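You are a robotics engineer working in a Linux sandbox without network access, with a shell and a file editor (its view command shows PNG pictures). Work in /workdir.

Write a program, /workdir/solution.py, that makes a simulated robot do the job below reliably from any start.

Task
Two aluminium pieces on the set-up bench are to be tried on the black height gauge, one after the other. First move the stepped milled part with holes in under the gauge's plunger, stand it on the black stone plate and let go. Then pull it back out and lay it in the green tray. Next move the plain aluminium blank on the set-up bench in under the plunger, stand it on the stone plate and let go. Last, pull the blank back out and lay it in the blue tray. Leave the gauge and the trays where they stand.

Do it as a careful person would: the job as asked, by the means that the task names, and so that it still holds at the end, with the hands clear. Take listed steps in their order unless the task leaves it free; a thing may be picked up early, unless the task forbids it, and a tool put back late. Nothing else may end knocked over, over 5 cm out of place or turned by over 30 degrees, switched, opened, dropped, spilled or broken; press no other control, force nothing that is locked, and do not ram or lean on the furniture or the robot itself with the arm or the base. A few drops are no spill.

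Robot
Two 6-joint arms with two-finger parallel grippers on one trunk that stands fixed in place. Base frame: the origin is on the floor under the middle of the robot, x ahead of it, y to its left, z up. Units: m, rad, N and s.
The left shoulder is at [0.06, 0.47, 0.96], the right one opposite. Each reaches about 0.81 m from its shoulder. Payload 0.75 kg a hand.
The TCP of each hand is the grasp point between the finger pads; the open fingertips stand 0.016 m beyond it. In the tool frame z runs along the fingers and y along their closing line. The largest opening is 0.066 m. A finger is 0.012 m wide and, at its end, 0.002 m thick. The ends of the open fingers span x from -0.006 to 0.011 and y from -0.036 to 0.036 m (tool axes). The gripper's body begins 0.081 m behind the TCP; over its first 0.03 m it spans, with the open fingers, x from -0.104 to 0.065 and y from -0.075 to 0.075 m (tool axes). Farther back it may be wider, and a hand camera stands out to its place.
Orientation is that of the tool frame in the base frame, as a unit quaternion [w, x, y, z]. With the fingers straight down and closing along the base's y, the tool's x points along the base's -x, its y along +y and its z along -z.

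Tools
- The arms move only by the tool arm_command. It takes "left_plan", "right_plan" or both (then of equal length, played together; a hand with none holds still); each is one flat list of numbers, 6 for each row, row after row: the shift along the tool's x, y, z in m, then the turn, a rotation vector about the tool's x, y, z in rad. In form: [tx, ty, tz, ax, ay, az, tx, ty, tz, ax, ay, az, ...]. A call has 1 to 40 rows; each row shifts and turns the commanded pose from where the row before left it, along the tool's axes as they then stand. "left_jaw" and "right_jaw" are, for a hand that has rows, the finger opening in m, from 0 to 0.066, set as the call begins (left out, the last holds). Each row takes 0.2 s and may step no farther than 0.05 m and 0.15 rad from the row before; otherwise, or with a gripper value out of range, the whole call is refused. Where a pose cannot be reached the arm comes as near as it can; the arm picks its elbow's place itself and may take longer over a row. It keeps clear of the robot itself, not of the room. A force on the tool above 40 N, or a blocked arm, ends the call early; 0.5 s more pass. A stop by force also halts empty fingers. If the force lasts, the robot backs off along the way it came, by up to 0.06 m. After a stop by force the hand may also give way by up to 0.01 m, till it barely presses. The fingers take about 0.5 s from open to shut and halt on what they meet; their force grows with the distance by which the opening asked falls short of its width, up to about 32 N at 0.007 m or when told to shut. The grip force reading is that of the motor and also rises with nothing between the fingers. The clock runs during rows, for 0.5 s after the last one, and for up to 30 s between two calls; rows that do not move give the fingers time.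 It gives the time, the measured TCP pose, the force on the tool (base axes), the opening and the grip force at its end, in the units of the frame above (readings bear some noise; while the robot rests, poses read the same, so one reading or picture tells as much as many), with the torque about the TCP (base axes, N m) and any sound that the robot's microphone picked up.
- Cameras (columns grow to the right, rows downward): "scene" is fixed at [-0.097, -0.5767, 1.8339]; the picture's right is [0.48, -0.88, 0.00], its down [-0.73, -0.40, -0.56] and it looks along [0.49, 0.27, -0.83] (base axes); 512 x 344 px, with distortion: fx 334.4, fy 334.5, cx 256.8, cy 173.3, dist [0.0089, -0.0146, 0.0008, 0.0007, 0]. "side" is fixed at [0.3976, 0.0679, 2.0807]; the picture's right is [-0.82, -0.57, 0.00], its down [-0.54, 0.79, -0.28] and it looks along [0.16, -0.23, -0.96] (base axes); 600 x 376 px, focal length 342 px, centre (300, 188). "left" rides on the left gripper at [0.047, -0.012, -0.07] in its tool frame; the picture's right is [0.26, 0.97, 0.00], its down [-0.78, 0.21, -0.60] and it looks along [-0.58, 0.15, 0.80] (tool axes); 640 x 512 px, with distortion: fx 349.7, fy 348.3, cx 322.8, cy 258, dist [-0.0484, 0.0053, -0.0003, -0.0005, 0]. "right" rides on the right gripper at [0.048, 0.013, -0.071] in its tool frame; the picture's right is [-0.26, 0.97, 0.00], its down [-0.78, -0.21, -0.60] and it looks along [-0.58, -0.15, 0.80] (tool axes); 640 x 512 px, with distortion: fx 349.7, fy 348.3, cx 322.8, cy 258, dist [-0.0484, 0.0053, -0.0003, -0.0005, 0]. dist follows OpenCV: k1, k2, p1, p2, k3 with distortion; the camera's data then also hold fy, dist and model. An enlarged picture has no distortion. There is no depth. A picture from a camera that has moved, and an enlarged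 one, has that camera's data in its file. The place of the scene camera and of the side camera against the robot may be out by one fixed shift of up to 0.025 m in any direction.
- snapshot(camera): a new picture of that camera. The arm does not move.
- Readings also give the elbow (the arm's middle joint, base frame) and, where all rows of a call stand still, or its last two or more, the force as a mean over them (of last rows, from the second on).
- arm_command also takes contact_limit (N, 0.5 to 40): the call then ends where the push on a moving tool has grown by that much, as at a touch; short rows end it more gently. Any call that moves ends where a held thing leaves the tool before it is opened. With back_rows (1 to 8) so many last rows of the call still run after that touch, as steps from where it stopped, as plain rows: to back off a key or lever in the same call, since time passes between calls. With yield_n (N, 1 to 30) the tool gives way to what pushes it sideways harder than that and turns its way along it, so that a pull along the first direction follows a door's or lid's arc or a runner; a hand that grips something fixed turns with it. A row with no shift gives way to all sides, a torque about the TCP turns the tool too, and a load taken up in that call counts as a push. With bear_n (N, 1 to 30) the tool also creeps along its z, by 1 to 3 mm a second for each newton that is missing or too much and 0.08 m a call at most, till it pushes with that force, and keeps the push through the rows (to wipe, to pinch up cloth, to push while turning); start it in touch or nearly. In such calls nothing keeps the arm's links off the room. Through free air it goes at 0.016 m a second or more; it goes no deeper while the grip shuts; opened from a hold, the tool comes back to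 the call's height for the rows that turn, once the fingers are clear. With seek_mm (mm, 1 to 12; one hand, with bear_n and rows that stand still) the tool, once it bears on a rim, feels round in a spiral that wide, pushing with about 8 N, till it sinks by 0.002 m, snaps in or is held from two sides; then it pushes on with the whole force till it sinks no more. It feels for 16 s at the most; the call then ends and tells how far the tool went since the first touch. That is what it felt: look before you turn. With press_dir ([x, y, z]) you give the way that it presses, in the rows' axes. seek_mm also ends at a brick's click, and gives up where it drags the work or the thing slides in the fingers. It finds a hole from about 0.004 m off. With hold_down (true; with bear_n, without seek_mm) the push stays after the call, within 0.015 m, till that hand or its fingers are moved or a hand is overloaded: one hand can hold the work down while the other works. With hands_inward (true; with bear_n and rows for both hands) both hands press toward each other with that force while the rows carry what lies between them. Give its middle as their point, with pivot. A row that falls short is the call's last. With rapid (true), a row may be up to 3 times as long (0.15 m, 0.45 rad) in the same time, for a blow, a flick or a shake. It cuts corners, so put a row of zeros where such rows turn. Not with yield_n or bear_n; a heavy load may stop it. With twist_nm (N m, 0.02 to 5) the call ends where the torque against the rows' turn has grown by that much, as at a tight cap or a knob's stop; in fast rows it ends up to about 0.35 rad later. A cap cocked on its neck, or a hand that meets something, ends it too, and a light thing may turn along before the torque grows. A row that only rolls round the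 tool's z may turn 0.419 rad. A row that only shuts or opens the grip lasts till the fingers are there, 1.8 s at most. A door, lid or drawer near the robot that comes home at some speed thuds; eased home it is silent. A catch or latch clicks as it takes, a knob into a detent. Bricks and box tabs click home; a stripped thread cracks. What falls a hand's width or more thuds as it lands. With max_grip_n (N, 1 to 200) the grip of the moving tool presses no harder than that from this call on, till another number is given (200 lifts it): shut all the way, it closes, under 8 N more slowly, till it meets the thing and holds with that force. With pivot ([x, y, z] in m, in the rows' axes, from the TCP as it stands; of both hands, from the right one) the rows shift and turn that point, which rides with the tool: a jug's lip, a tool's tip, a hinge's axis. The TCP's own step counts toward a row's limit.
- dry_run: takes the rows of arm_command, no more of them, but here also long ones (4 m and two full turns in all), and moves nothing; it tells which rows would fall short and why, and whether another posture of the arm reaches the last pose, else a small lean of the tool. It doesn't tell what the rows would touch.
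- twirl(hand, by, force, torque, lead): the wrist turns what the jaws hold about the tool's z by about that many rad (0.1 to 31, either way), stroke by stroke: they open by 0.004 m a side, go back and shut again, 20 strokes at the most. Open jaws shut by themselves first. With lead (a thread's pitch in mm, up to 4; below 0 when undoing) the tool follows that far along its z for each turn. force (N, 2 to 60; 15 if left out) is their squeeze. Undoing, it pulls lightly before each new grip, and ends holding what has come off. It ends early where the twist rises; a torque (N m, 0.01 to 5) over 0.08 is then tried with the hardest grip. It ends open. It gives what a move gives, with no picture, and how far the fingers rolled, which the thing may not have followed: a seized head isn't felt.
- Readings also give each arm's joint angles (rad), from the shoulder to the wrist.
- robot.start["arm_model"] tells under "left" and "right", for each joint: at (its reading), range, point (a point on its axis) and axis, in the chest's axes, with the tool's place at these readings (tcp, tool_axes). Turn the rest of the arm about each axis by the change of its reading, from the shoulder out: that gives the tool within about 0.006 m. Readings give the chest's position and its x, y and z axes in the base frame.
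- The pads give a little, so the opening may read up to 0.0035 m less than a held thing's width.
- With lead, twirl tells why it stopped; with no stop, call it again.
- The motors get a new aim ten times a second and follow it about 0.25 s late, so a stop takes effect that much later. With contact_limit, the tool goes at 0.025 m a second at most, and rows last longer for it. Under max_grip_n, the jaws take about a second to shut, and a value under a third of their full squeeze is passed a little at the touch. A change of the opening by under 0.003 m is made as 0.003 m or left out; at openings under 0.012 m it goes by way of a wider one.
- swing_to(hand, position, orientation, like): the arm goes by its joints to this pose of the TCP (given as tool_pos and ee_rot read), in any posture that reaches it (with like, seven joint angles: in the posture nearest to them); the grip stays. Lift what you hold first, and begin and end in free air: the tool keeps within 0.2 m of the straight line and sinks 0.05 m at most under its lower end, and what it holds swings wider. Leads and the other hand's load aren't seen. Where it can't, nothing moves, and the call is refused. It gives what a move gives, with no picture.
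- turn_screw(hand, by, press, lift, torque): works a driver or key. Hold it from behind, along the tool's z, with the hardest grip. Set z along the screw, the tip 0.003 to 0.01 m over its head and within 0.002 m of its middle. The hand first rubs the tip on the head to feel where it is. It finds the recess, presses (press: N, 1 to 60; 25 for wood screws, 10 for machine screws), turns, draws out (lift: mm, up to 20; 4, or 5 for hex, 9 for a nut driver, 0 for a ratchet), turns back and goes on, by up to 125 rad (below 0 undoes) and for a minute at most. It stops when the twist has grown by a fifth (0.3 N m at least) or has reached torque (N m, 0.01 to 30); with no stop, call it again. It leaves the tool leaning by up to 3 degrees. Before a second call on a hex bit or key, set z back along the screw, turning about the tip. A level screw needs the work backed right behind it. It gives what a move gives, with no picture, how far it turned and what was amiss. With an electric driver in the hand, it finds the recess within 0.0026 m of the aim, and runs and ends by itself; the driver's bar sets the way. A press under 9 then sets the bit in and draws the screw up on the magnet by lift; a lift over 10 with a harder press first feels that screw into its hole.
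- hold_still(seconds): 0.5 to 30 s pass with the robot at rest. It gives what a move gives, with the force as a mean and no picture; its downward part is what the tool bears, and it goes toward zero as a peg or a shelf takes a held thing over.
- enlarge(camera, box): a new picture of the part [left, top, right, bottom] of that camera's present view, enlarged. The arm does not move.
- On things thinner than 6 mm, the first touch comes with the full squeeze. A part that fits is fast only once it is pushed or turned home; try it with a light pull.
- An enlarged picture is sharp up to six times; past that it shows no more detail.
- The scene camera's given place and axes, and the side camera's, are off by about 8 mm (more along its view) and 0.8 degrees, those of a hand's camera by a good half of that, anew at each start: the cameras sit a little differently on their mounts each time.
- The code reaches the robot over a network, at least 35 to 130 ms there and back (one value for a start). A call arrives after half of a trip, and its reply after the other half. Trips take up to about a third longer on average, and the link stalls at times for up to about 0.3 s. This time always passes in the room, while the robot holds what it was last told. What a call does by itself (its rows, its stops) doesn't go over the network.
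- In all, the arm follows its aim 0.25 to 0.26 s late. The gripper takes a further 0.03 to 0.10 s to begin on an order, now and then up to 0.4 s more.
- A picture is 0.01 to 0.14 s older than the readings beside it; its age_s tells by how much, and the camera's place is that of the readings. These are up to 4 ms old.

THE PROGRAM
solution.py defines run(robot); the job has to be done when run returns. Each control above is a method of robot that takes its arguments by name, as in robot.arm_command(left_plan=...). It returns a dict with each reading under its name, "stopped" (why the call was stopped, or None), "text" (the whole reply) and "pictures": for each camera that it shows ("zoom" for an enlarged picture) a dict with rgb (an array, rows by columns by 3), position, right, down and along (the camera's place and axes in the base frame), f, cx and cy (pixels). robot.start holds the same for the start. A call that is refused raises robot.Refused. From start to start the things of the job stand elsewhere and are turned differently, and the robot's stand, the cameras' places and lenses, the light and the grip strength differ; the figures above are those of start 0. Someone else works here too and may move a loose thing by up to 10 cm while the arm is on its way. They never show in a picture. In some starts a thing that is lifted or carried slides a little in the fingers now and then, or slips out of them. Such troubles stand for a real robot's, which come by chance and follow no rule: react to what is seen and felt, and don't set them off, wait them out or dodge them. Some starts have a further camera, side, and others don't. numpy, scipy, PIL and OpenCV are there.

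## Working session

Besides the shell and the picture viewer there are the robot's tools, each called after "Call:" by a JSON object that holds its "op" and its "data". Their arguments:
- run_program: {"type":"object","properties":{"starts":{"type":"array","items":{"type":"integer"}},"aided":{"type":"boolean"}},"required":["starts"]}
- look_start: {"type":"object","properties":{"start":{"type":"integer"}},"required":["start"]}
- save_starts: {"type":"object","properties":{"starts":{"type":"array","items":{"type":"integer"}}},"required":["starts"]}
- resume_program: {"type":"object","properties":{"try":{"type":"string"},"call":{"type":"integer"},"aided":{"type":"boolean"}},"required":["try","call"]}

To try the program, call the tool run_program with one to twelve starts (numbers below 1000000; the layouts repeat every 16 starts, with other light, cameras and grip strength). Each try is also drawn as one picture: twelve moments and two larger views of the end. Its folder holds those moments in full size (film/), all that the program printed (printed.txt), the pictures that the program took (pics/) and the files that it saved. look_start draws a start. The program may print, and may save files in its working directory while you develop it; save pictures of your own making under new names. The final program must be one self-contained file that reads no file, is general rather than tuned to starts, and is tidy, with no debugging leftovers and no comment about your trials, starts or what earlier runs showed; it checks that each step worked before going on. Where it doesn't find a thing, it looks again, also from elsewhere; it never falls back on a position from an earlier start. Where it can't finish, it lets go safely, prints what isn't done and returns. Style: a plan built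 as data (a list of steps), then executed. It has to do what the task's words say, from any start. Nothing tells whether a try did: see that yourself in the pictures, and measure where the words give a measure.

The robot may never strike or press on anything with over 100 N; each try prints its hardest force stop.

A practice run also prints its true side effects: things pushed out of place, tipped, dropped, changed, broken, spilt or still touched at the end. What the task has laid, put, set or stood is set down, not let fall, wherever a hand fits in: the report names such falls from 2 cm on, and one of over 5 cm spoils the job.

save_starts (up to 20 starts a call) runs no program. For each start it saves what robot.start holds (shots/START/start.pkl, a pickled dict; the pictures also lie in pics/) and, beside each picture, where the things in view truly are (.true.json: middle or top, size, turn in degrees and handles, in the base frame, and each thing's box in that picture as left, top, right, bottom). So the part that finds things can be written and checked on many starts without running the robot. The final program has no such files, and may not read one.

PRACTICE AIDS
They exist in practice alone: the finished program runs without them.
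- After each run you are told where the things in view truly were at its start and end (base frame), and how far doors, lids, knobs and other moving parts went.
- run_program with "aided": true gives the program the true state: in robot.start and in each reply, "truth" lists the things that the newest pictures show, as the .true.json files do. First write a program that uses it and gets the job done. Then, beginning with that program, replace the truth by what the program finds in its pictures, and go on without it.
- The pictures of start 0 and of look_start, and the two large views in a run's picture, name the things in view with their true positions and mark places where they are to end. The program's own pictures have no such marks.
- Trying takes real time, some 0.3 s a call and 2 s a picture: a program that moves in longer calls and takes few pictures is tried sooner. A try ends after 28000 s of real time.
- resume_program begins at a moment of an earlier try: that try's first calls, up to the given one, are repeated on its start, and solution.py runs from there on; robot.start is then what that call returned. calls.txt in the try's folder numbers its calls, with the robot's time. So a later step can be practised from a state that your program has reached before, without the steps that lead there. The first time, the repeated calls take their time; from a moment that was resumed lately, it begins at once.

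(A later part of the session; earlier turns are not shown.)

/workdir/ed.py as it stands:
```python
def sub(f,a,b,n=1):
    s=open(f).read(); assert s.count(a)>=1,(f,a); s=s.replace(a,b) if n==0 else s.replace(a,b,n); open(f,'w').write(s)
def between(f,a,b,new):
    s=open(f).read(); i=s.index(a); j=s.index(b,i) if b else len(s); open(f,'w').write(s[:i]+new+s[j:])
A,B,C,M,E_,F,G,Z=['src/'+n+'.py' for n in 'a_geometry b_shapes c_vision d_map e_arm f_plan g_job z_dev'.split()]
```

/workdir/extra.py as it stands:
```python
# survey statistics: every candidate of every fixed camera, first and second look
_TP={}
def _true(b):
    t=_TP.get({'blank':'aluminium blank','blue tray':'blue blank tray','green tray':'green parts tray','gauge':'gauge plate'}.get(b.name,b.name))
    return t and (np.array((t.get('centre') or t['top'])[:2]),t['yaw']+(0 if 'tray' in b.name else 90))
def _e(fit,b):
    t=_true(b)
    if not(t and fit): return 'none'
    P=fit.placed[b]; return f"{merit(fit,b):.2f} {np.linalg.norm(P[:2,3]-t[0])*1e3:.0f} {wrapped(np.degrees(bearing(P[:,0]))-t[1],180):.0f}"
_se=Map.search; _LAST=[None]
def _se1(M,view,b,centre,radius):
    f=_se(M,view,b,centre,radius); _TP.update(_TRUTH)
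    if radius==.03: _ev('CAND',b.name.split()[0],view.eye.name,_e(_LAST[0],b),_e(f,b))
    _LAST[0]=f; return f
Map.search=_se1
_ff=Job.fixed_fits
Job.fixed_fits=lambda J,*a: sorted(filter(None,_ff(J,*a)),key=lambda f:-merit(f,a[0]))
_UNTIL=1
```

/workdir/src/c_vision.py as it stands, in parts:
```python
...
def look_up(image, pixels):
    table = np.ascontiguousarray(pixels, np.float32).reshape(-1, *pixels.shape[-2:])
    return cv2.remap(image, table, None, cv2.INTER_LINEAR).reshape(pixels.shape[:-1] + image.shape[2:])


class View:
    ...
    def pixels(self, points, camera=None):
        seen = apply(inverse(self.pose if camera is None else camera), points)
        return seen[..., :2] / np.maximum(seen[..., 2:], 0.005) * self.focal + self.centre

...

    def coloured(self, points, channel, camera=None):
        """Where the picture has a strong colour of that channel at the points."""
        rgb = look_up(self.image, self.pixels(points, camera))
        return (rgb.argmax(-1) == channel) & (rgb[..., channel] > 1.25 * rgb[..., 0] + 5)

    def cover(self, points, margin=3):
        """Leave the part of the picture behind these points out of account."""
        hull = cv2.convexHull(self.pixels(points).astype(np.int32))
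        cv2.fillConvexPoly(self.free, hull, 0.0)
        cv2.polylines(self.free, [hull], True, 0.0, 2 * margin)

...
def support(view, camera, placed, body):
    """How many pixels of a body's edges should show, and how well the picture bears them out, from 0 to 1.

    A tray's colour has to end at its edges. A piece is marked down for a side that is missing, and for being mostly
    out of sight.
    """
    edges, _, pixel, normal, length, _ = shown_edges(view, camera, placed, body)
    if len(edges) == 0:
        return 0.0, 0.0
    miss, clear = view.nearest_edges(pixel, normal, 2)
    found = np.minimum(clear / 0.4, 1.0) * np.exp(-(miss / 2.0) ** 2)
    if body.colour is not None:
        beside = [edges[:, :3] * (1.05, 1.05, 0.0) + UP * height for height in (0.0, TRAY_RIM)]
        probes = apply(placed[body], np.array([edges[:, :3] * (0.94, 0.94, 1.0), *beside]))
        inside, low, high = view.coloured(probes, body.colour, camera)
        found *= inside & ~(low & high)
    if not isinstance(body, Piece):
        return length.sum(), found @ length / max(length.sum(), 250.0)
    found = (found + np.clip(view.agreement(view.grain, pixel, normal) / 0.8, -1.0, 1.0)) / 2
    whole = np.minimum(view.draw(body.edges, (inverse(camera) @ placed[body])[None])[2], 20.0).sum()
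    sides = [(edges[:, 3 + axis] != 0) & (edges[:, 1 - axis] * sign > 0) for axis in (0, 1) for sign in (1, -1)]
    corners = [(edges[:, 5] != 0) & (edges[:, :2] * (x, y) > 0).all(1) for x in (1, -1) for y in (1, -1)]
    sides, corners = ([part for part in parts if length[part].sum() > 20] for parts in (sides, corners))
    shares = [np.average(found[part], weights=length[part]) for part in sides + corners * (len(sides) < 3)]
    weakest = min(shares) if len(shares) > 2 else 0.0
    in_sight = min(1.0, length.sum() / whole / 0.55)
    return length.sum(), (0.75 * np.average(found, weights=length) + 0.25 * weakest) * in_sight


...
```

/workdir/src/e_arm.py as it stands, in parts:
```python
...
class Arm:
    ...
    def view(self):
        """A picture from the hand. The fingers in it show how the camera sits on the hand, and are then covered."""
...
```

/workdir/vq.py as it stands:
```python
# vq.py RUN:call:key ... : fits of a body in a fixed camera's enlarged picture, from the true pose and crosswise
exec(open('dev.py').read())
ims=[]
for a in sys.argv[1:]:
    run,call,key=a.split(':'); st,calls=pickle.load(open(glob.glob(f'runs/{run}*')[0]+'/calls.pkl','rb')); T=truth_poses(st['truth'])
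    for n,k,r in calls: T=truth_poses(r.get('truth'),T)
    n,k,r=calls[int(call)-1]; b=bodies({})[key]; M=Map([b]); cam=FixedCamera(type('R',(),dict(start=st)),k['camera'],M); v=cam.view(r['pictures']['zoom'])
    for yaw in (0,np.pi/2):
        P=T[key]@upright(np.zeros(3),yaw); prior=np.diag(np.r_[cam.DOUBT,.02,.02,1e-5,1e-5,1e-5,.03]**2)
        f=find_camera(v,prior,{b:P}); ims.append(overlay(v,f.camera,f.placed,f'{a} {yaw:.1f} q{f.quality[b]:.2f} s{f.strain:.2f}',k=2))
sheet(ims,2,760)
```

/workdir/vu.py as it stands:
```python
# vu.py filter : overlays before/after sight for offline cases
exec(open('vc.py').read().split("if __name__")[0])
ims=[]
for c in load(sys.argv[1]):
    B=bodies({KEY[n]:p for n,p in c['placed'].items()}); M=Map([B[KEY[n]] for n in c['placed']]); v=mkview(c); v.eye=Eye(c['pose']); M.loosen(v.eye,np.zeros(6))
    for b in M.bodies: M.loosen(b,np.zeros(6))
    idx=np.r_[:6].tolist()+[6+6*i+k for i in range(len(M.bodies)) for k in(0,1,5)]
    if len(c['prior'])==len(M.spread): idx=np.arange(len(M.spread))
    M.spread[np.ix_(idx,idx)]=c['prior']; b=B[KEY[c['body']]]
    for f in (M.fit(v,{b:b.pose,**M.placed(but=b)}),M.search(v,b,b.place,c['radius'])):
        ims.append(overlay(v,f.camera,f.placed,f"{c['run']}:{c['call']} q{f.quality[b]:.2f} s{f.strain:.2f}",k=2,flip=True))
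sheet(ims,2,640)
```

```bash
cd /workdir && python3 - <<'E'
from ed import *
between(C,'    def coloured(self','    def cover(','''    def tint(self, points, channel, camera=None):
        """How far that colour channel outshines the red one at the points, from -1 to 1."""
        rgb = look_up(self.image, self.pixels(points, camera))
        return (rgb[..., channel] - rgb[..., 0]) / (rgb[..., channel] + rgb[..., 0] + 5)

    def coloured(self, points, channel):
        """Where the picture has a strong colour of that channel at the points."""
        return (look_up(self.image, self.pixels(points)).argmax(-1) == channel) & (self.tint(points, channel) > 0.125)

''')
sub(C,'''        inside, low, high = view.coloured(probes, body.colour, camera)
        found *= inside & ~(low & high)
''','''        inside, low, high = view.tint(probes, body.colour, camera)
        found *= inside - np.minimum(low, high) > 0.25 * np.median(inside)
''')
E
python3 vr.py; python3 vc.py test tray | head; python3 vu.py 022_start38:275; cp v/a.png v/b.png; python3 vq.py 034_start63:7:blue;  python3 -c "
import cv2,numpy as np
a,b=cv2.imread('v/a.png'),cv2.imread('v/b.png'); a=cv2.resize(a,None,fx=b.shape[1]/a.shape[1],fy=b.shape[1]/a.shape[1]); cv2.imwrite('v/a.png',np.vstack([a[:,:b.shape[1]],b]))"
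```

```text
034_start51 bc 0.83/-0 gc 0.96/-0
034_start57 bc 0.91/0 gc 0.77/1
034_start60 bc 0.73/0
034_start61 bc 0.71/1 bi 0.93/-0 gc 0.86/0
034_start62 bc 0.69/-0 bi 0.95/0 gc 0.98/0
034_start63 bc 0.60/-2
036_start61 bc 0.72/1 bi 0.93/-0 gc 0.85/1 gi 0.84/-0
036_start62 bc 0.68/-0 bi 0.95/0 gc 0.98/0 gi 0.87/1
036_start66 bc 0.86/-1 bi 0.99/0 gc 0.87/-0 gi 0.95/0
036_start67 bc 0.92/-1 bi 0.99/-0 gc 0.92/-1 gi 0.74/-1
036_start68 bc 0.81/-0 bi 0.87/-0 gc 0.92/-0 gi 0.82/-1
036_start69 bc 0.75/-0 bi 0.96/-0 gc 0.98/0 gi 0.78/1
036_start70 bc 0.95/0 bi 0.93/0 gc 0.95/0 gi 0.92/1
036_start72 bc 0.73/0 bi 0.89/0 gc 0.75/-0 gi 0.84/0
tray 18 fail 0 err p50/90/max 2.0 15.6 27.9 q p10/50 0.93 0.98 t0.3
    016 39 115 0 ok e [12.  9.  8.] y0 q0.96 pre [12. 11. 11.] ref 0.85 0.98
    022 38 275 0 ok e [28.  0.  0.] y0 q0.99 pre [5. 1. 1.] ref 0.83 0.98
    022 40 171 0 ok e [ 9. 10.  7.] y-1 q0.92 pre [8. 9. 8.] ref 0.73 0.88
```

View /workdir/v/a.png

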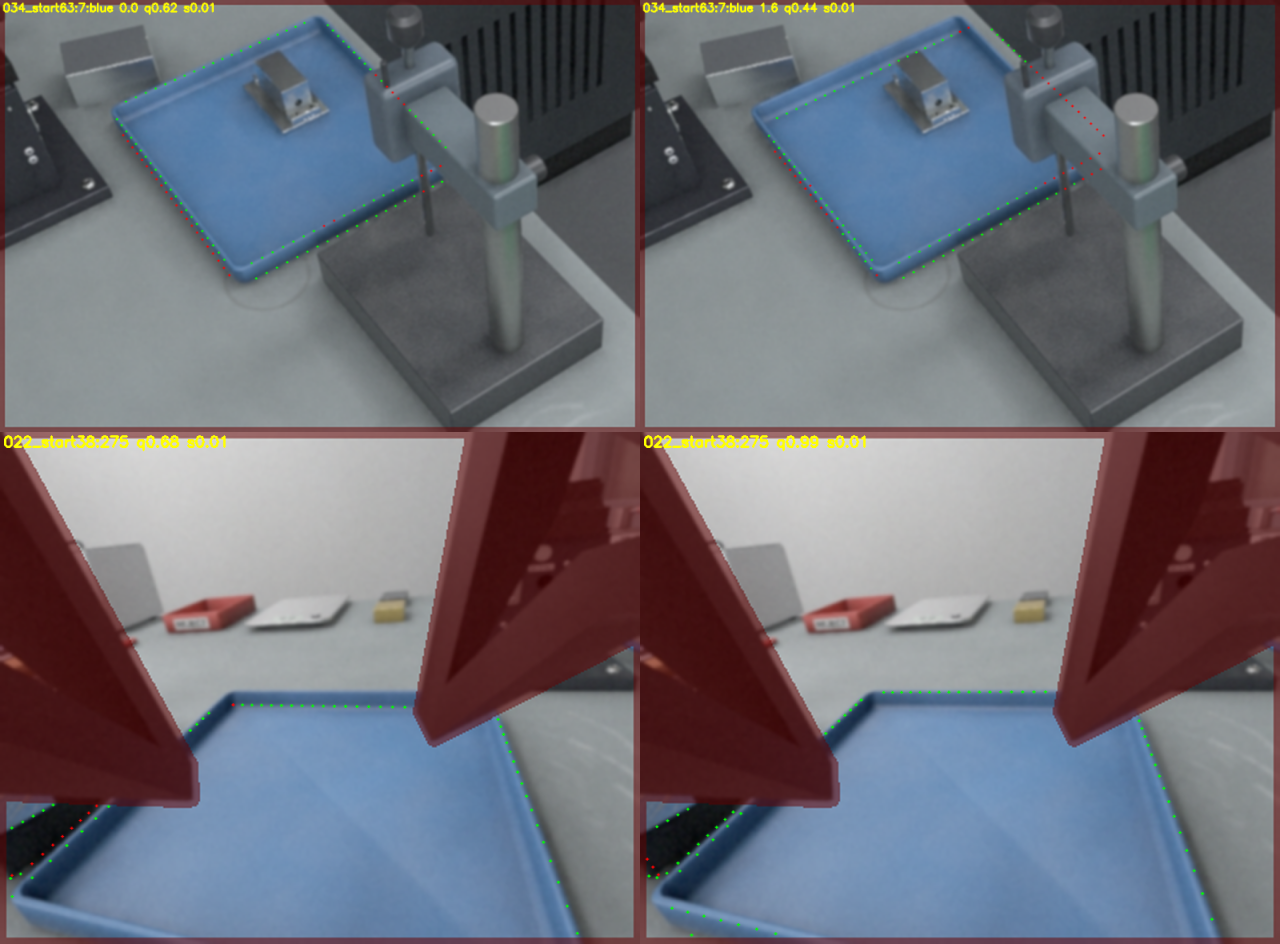

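```bash
cd /workdir; ls; cat mk.sh; wc -l src/*; cat blind.py
```

```text
an1.py
an2.py
an3.py
an4.py
an5.py
blind.py
cal.pkl
cl.py
dev.py
drop.py
ed.py
ev.py
evs.sh
extra.py
f1.py
f2.py
f3.py
f4.py
f5.py
f6.py
f7.py
kin.py
m2.py
meas.py
mk.sh
mkx.py
mv.py
o1.txt
o2.txt
old
old2
old3
oldcases.py
p1.py
p2.py
p3.py
p4.py
pics
pv.py
replay.py
runs
shots
show.py
solution.py
src
start0
summ.py
surv.py
t1.py
t10.py
t11.py
t12.py
t2.py
t3.py
t4.py
t5.py
t6.py
t7.py
t8.py
t9.py
v
v1.py
vc.py
vd.py
vf.py
vg.py
vh.py
vk.py
vl.py
vm.py
vo.py
vp.py
vq.py
vr.py
vs.py
vt.py
vu.py
x.txt
x2.txt
#!/bin/sh
# ./mk.sh [final] | ./mk.sh until N | ./mk.sh resume RUN STEP [UNTIL]
cd /workdir; cat src/[a-w]_*.py > solution.py; [ "$1" = final ] || cat src/z_dev.py >> solution.py
[ "$1" = until ] && echo "_UNTIL=$2" >> solution.py
[ "$1" = resume ] && { d=$(ls -d /workdir/runs/$2*); echo "_RESUME=('$d',$3); _UNTIL=${4:-99}" >> solution.py; python3 -c "import pickle;print('call',pickle.load(open('$d/states.pkl','rb'))[$3][0])"; }
[ -f extra.py ] && [ "$1" != final ] && cat extra.py >> solution.py
python3 -c "import ast;ast.parse(open('solution.py').read())"; wc -l solution.py
   148 src/a_geometry.py
   241 src/b_shapes.py
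   248 src/c_vision.py
   170 src/d_map.py
    16 src/e1.py
    24 src/e2.py
   187 src/e_arm.py
   291 src/f_plan.py
   541 src/g_job.py
    55 src/x0.py
    81 src/x1.py
    95 src/x2.py
   113 src/z_dev.py
  2210 total
_ji0=Job.__init__
def _ji(s,robot):
    _ji0(s,robot); s.cameras=s.cameras[:1]
Job.__init__=_ji
```

```bash
cd /workdir; cat src/a_geometry.py src/b_shapes.py
```

```text
"""Try two aluminium pieces on the height gauge, one after the other, and lay each in its tray.

The things are found by fitting their shapes to the edges in the pictures, and the same fits show where the hands
truly are. The plunger hangs lower than the pieces are tall, so each piece is first stood on the stone plate beside
it, and then slid in while the other hand holds the plunger up.
"""
from collections import namedtuple
from contextlib import suppress

import cv2
import numpy as np
from scipy.linalg import block_diag
from scipy.spatial.transform import Rotation

# --------------------------------------------------------------------------
# Frames: 4 x 4 matrices, singly or in stacks
# --------------------------------------------------------------------------

AHEAD, LEFT, UP = np.eye(3)
DEGREE = np.pi / 180
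inverse = np.linalg.inv


def frame(rotation=np.eye(3), position=np.zeros(3)):
    result = np.zeros(np.broadcast_shapes(np.shape(rotation)[:-2], np.shape(position)[:-1]) + (4, 4))
    result[..., :3, :3], result[..., :3, 3], result[..., 3, 3] = rotation, position, 1.0
    return result


def turn_vector(rotation):
    return Rotation.from_matrix(rotation).as_rotvec()


def turn(axis, angle):
    across = np.cross(np.eye(3), axis)
    angle = np.asarray(angle)[..., None, None]
    return np.eye(3) + np.sin(angle) * across + (1 - np.cos(angle)) * (across @ across)


def apply(pose, points):
    moved = np.atleast_2d(points) @ np.swapaxes(pose[..., :3, :3], -1, -2) + pose[..., None, :3, 3]
    return moved[..., 0, :] if np.ndim(points) == 1 else moved


def shifted(pose, shift):
    return frame(pose[..., :3, :3], pose[..., :3, 3] + shift)


def backed(pose, distance):
    """The tool's pose drawn back along its fingers."""
    return shifted(pose, -distance * pose[..., :3, 2])


def nudged(pose, change):
    """The pose shifted by the first three numbers of change, and turned on the spot by the last three."""
    rotation = Rotation.from_rotvec(change[..., 3:]).as_matrix()
    return frame(rotation @ pose[..., :3, :3], pose[..., :3, 3] + change[..., :3])


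def difference(pose, origin):
    """The change that nudges origin onto pose."""
    rotation = pose[..., :3, :3] @ np.swapaxes(origin[..., :3, :3], -1, -2)
    return np.concatenate([pose[..., :3, 3] - origin[..., :3, 3], turn_vector(rotation)], axis=-1)


def partway(start, end, share):
    return nudged(start, share * difference(end, start))


def separation(pose, origin, radius=0.1):
    """About how far a point that is radius away from a pose moves between the two."""
    change = difference(pose, origin)
    return np.linalg.norm(np.r_[change[:3], change[3:] * radius])


def level(heading):
    return turn(UP, heading)[..., 0]


def bearing(vector):
    return np.arctan2(vector[..., 1], vector[..., 0])


def tilt_of(pose):
    return np.arccos(np.clip(pose[..., 2, 2], -1.0, 1.0))


def wrapped(angle, period=2 * np.pi):
    return (angle + period / 2) % period - period / 2


def upright(position, yaw):
    return frame(turn(UP, yaw), position)


def tool_pose(position, heading, dip):
    """Fingers pointing along heading and down by dip, closing on a level line."""
    return frame(turn(UP, heading) @ turn(LEFT, np.pi / 2 + dip), position)


def straight(start, end, step):
    """Evenly spaced poses on the straight way from start to end, both included."""
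    count = int(separation(end, start, 0.2) / step) + 2
    return partway(start, end, np.linspace(0, 1, count)[:, None])


def combinations(*values):
    return [column.ravel() for column in np.meshgrid(*values, indexing="ij")]


def span(low, high, step):
    return np.arange(low, high + step / 2, step)


class Chain:
    """Kinematics of one arm. Its joints: waist, lean, bend of the elbow, and roll, pitch and twist of the wrist."""

    def __init__(self, model, chest):
        shoulder, elbow, wrist = (np.array(model["point"][i]) for i in (1, 3, 5))
        self.shoulder = shoulder + chest
        self.upper = np.linalg.norm(elbow - shoulder)
        self.fore = np.linalg.norm(wrist - elbow)
        self.hand = np.linalg.norm(model["tcp"] - wrist)

    def pose(self, joints):
        waist, lean, bend, roll, pitch, twist = np.moveaxis(joints, -1, 0)
        upper = turn(UP, waist) @ turn(LEFT, lean)
        fore = upper @ turn(LEFT, bend)
        hand = fore @ turn(UP, roll) @ turn(LEFT, pitch) @ turn(UP, twist)
        return frame(hand, self.shoulder + (upper * self.upper + fore * self.fore + hand * self.hand)[..., 2])

    def joints(self, pose, least_bend=0.0):
        """Joints for a pose, elbow up; out of reach, those that stretch toward it with the least bend."""
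        wrist = backed(pose, self.hand)[..., :3, 3] - self.shoulder
        cosine = ((wrist ** 2).sum(-1) - self.upper ** 2 - self.fore ** 2) / (2 * self.upper * self.fore)
        waist, bend = bearing(wrist), np.arccos(np.clip(cosine, -1.0, np.cos(least_bend)))
        lean = (np.arctan2(np.hypot(wrist[..., 0], wrist[..., 1]), wrist[..., 2])
                - np.arctan2(self.fore * np.sin(bend), self.upper + self.fore * np.cos(bend)))
        rest = turn(LEFT, -lean - bend) @ turn(UP, -waist) @ pose[..., :3, :3]
        return np.stack([waist, lean, bend, bearing(rest[..., 2]), np.arccos(np.clip(rest[..., 2, 2], -1.0, 1.0)),
                         np.arctan2(rest[..., 2, 1], -rest[..., 2, 0])], axis=-1)

    def leant(self, joints, lean):
        """The joints with at least that lean; the hand keeps its height and its attitude, and moves outward."""
        old, new, slope = joints[..., 1], np.maximum(joints[..., 1], lean), joints[..., 1] + joints[..., 2]
        rise = np.clip(np.cos(slope) + (np.cos(old) - np.cos(new)) * self.upper / self.fore, -1.0, 1.0)
        out = self.upper * (np.sin(new) - np.sin(old)) + self.fore * (np.sin(np.arccos(rise)) - np.sin(slope))
        return self.joints(shifted(self.pose(joints), out[..., None] * level(joints[..., 0])))


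# --------------------------------------------------------------------------
# Shapes of the things
# --------------------------------------------------------------------------

BENCH = 0.85
TRAY_FLOOR, TRAY_RIM = 0.004, 0.021
PLATE_TOP = 0.04
PLUNGER_TIP = 0.07
KNOB_HEIGHT, KNOB_WIDTH = 0.292, 0.024
OPEN = 0.066
SEEN, SURE, CERTAIN = 0.5, 0.66, 0.77  # how well a picture has to bear a body out
PAD = frame(position=(0.004, 0.0, 0.01))  # where the fingers touch what they grip, in the tool frame


def box(x, y, z):
    """A box between the given (low, high) bounds, as centre, half size and corner radius."""
    bounds = np.array([x, y, z], float)
    return np.r_[bounds.mean(1), np.ptp(bounds, axis=1) / 2, 0.0]


def block(width, length, bottom, top):
    return box((-length / 2, length / 2), (-width / 2, width / 2), (bottom, top))


def post(x, y, radius, bottom, top):
    return np.array([x, y, (bottom + top) / 2, radius, radius, (top - bottom) / 2, radius])


def distance_to(solids, points, limit=0.04):
    """How far each point is from the nearest of the solids, up to a limit; below zero inside."""
    result = np.full(points.shape[:-1], limit)
    x, y, z = np.moveaxis(points, -1, 0).copy()
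    for cx, cy, cz, hx, hy, hz, radius in solids:
        near = (np.abs(x - cx) < hx + limit) & (np.abs(y - cy) < hy + limit) & (np.abs(z - cz) < hz + limit)
        side = corner_distance(np.abs(x[near] - cx) - hx + radius, np.abs(y[near] - cy) - hy + radius) - radius
        result[near] = np.minimum(result[near], corner_distance(side, np.abs(z[near] - cz) - hz))
    return result


def corner_distance(a, b):
    return np.hypot(np.maximum(a, 0), np.maximum(b, 0)) + np.minimum(np.maximum(a, b), 0)


def edge(start, end, spacing, faces=np.zeros(6), radius=0.0):
    """Rows for short bits of an edge: place, extent, the normals of the faces there, and an outline's offset."""
    count = max(1, round(np.linalg.norm(end - start) / spacing))
    step = (end - start) / count
    return [np.r_[start + step * (i + 0.5), step, np.ravel(faces), radius] for i in range(count)]


def edges_of(solids, spacing, trim=0.0):
    rows, axes = [], np.eye(3)
    for solid in solids:
        centre, half, radius = solid[:3], solid[3:6], solid[6]
        for along in range(3):
            run = axes[along] * (half[along] - trim)
            if radius == 0 and half[along] > trim + 0.002:
                for a, b in ((1, 1), (1, -1), (-1, 1), (-1, -1)):
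                    faces = a * axes[along - 1], b * axes[along - 2]
                    middle = centre + (faces[0] + faces[1]) * half
                    rows += edge(middle - run, middle + run, spacing, faces)
        if radius:
            run = UP * half[2]
            for side in (radius, -radius):
                rows += edge(centre - run, centre + run, spacing, radius=side)
    return np.array(rows)


def outline(solids, spacing):
    """Points along the edges of boxes, with their corners."""
    edges = edges_of(solids, spacing)
    ends = np.vstack([edges[:, :3] + side * edges[:, 3:6] for side in (-0.5, 0.5)])
    return np.unique(ends.round(5), axis=0)


class Body:
    """A rigid thing: solids to keep clear of, edges to find it by, and its pose, with the origin at its foot."""

    yaws = span(-90, 80, 10) * DEGREE
    colour = None
    sure = SURE  # how well a picture has to bear it out for no other place to be tried
    fallen = False  # whether it has been let fall and not seen since

    def __init__(self, name, solids, edges=np.zeros((0, 13)), pose=None):
        self.name, self.solids, self.pose = name, np.array(solids), pose
        self.edges = edges[distance_to(self.solids, edges[:, :3]) + np.abs(edges[:, 12]) > -0.001]
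        corners = np.vstack([self.solids[:, :3] + side * self.solids[:, 3:6] for side in (-1, 1)])
        self.middle, self.radius = (corners.min(0) + corners.max(0)) / 2, np.linalg.norm(np.ptp(corners, axis=0)) / 2

    @property
    def place(self):
        return self.pose[:3, 3]

    @property
    def yaw(self):
        return bearing(self.pose[:, 0])

    @property
    def is_tilted(self):
        return tilt_of(self.pose) > 0.001

    def local(self, points):
        return apply(inverse(self.pose), points)

    def distance(self, points):
        return distance_to(self.solids, self.local(points))

    def doubt(self, shift, angle):
        """Doubts about the six numbers of its pose. What stands upright can only have moved on its level."""
        return np.repeat([shift, angle], 3) * (1 if self.is_tilted else np.array([1, 1, 0, 0, 0, 1]))

    def adjust(self, change):
        self.pose = nudged(self.pose, change)


class Piece(Body):
    """A work piece, long along its x; the last of its solids is the one to grip.

    tipping is how it can raise the plunger by itself, coming from the side, tipped on a long edge of its foot. Each
    stage gives the degrees that it leans toward the plunger, the millimetres that the nearer edge of its top is beyond
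    the plunger, and the millimetres that it is lifted off the plate.
    """

    def __init__(self, name, solids, tipping):
        super().__init__(name, solids, edges_of(solids, 0.005))
        self.tipping = tipping
        self.length, self.width = 2 * self.solids[-1, 3:5]
        self.height = self.solids[-1, 2] + self.solids[-1, 5]
        masses = 2700 * np.prod(2 * self.solids[:, 3:6], axis=1)
        self.mass, self.middle = masses.sum(), masses @ self.solids[:, :3] / masses.sum()
        self.points = outline(self.solids[np.unique([0, len(solids) - 1])], 0.012)
        self.raised = np.maximum(self.points, (-1.0, -1.0, 0.016))  # the same, clear of what the piece stands on

    def lean(self, pose):
        """How far the piece is from standing, at that pose. A plain block stands either way up."""
        return np.abs(wrapped(tilt_of(pose), np.pi)) if len(self.solids) == 1 else tilt_of(pose)


def milled_part():
    """It leans away, so that its flange takes up the plunger, which then rides along its side and over its edge."""
    lugs = [box((side * 0.0295, side * 0.038), (-0.0155, 0.0155), (0.0065, 0.0135)) for side in (1, -1)]
    return Piece("milled part", [block(0.05, 0.08, 0.0, 0.0065), *lugs, block(0.028, 0.055, 0.0065, 0.038)],
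                 [(0, -12, 0), (-30, -16, 0), (-60, -18, 7), (-60, -3, 7), (-45, 3, 7), (-24, 11, 7)])


def blank():
    """It leans toward the plunger till the edge of its top passes under the tip, and is then lifted against that."""
    return Piece("blank", [block(0.05, 0.08, 0.0, 0.04)], [(0, -15, 0), (26, -15, 0), (50, -13, 0), (50, 5, 0),
                                                           (50, 9, 12), (50, 22, 8), (48, 23, 0), (25, 27, 0)])


class Stand(Body):
    """A thing to stand pieces on; the first of its solids bears them."""

    def margin(self, points):
        """How far inside the bearing face the points lie, seen from above."""
        return (self.solids[0, 3:5] - np.abs(self.local(points)[..., :2] - self.solids[0, :2])).min(-1)

    def height_under(self, points):
        """The height of its foot, rim and all, under each of the points; zero beside it."""
        foot = self.solids[self.solids[:, 2] < PLATE_TOP]
        over = (np.abs(self.local(points)[..., None, :2] - foot[:, :2]) < foot[:, 3:5]).all(-1)
        return (over * (BENCH + foot[:, 2] + foot[:, 5])).max(-1)


class Tray(Stand):
    """A tray; colour is the channel that outshines the others. Being nearly square, it also fits fairly crosswise."""

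    yaws = span(-90, 85, 5) * DEGREE
    sure = 0.9

    def __init__(self, name, colour):
        walls = [box((-0.124, 0.124), (side * 0.107, side * 0.114), (0.0, TRAY_RIM)) for side in (1, -1)]
        walls += [box((side * 0.117, side * 0.124), (-0.114, 0.114), (0.0, TRAY_RIM)) for side in (1, -1)]
        edges = edges_of([block(0.229, 0.249, 0.0, TRAY_RIM)], 0.01, trim=0.012)
        super().__init__(name, [block(0.214, 0.234, 0.0, TRAY_FLOOR), *walls], edges)
        self.colour = colour


class Gauge(Stand):
    """The height gauge. Its origin lies under the plunger, and y runs from there to the column."""

    yaws = span(-30, 30, 6) * DEGREE

    def __init__(self):
        plate = box((-0.075, 0.075), (-0.065, 0.135), (0.0, PLATE_TOP))
        head = box((-0.029, 0.029), (-0.0145, 0.0145), (0.181, 0.2505))
        arm = box((-0.018, 0.018), (0.0145, 0.124), (0.204, 0.2345))
        column, aerial = post(0.0, 0.106, 0.014, PLATE_TOP, 0.29), post(0.024, 0.008, 0.0025, 0.251, 0.275)
        clamp = box((-0.045, -0.018), (0.096, 0.116), (0.21, 0.23))
        button = box((-0.007, 0.007), (-0.021, -0.0145), (0.187, 0.201))
        plunger = [post(0.0, 0.0, 0.004, PLUNGER_TIP, 0.181), post(0.0, 0.0, 0.004, 0.251, 0.273),
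                   post(0.0, 0.0, KNOB_WIDTH / 2, KNOB_HEIGHT - 0.009, KNOB_HEIGHT + 0.009)]
        edges = np.vstack([edges_of([plate, column, aerial, *plunger], 0.007), edges_of([head, arm], 0.007, 0.006)])
        super().__init__("gauge", [plate, head, arm, column, aerial, clamp, button, *plunger], edges)


def finger_corners(gap, side):
    """Corners of a finger in the tool frame: the tip, the blade 56 mm behind it, the root, and the blade's window."""
    corners = np.array([(-0.0008, 0.0, 0.016), (0.0092, 0.0, 0.016), (0.0092, 0.0017, 0.016),
                        (-0.0191, 0.0046, -0.04), (0.0206, 0.0046, -0.04), (0.0206, 0.0252, -0.04),
                        (-0.028, 0.006, -0.066), (0.02, 0.006, -0.058),
                        (0.0034, 0.0015, -0.0022), (0.0112, 0.0046, -0.04), (-0.0092, 0.0046, -0.04)])
    return (corners + LEFT * gap / 2) * (1, side, 1)


def finger_edges(gap, pairs, spacing):
    fingers = [finger_corners(gap, side) for side in (1, -1)]
    return np.vstack([edge(corners[a], corners[b], spacing) for corners in fingers for a, b in pairs])


def hand_solids(side):
    """The finger rail, the bracket above it, the camera below it, and the gripper's body, in the tool frame."""
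    camera = 0.0125 if side == "right" else -0.0125
    return [box((-0.03, 0.03), (-0.075, 0.075), (-0.111, -0.081)),
            box((-0.104, -0.03), (-0.021, 0.021), (-0.12, -0.096)),
            box((0.046, 0.066), (camera - 0.01, camera + 0.01), (-0.09, -0.063)),
            box((-0.04, 0.04), (-0.035, 0.035), (-0.22, -0.111))]


def hand_points(side, gap):
    """Points all over a hand, to measure its room by."""
    solids = hand_solids(side)
    blades = finger_edges(gap, ((0, 3), (1, 4), (2, 5), (3, 6), (0, 5)), 0.009)[:, :3]
    corners = [finger_corners(gap, side) for side in (1, -1)]
    return np.vstack([outline(solids[:3], 0.012), outline(solids[3:], 0.03), blades, *corners])


def hand_body(side, gap, pose):
    """A hand as a thing that the other hand has to keep clear of."""
    tips = box((-0.008, 0.013), (-gap / 2 - 0.012, gap / 2 + 0.012), (-0.012, 0.016))
    blades = box((-0.02, 0.021), (-gap / 2 - 0.025, gap / 2 + 0.025), (-0.081, -0.012))
    return Body(side + " hand", [*hand_solids(side), tips, blades], pose=pose)


def seen_fingers(side, gap):
    """The fingers, with the edges that their own camera sees."""
    edges = finger_edges(gap, ((0, 1), (0, 3), (1, 4), (2, 5), (8, 9), (8, 10)), 0.003)
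    return Body("fingers", hand_solids(side)[:1], edges)
```

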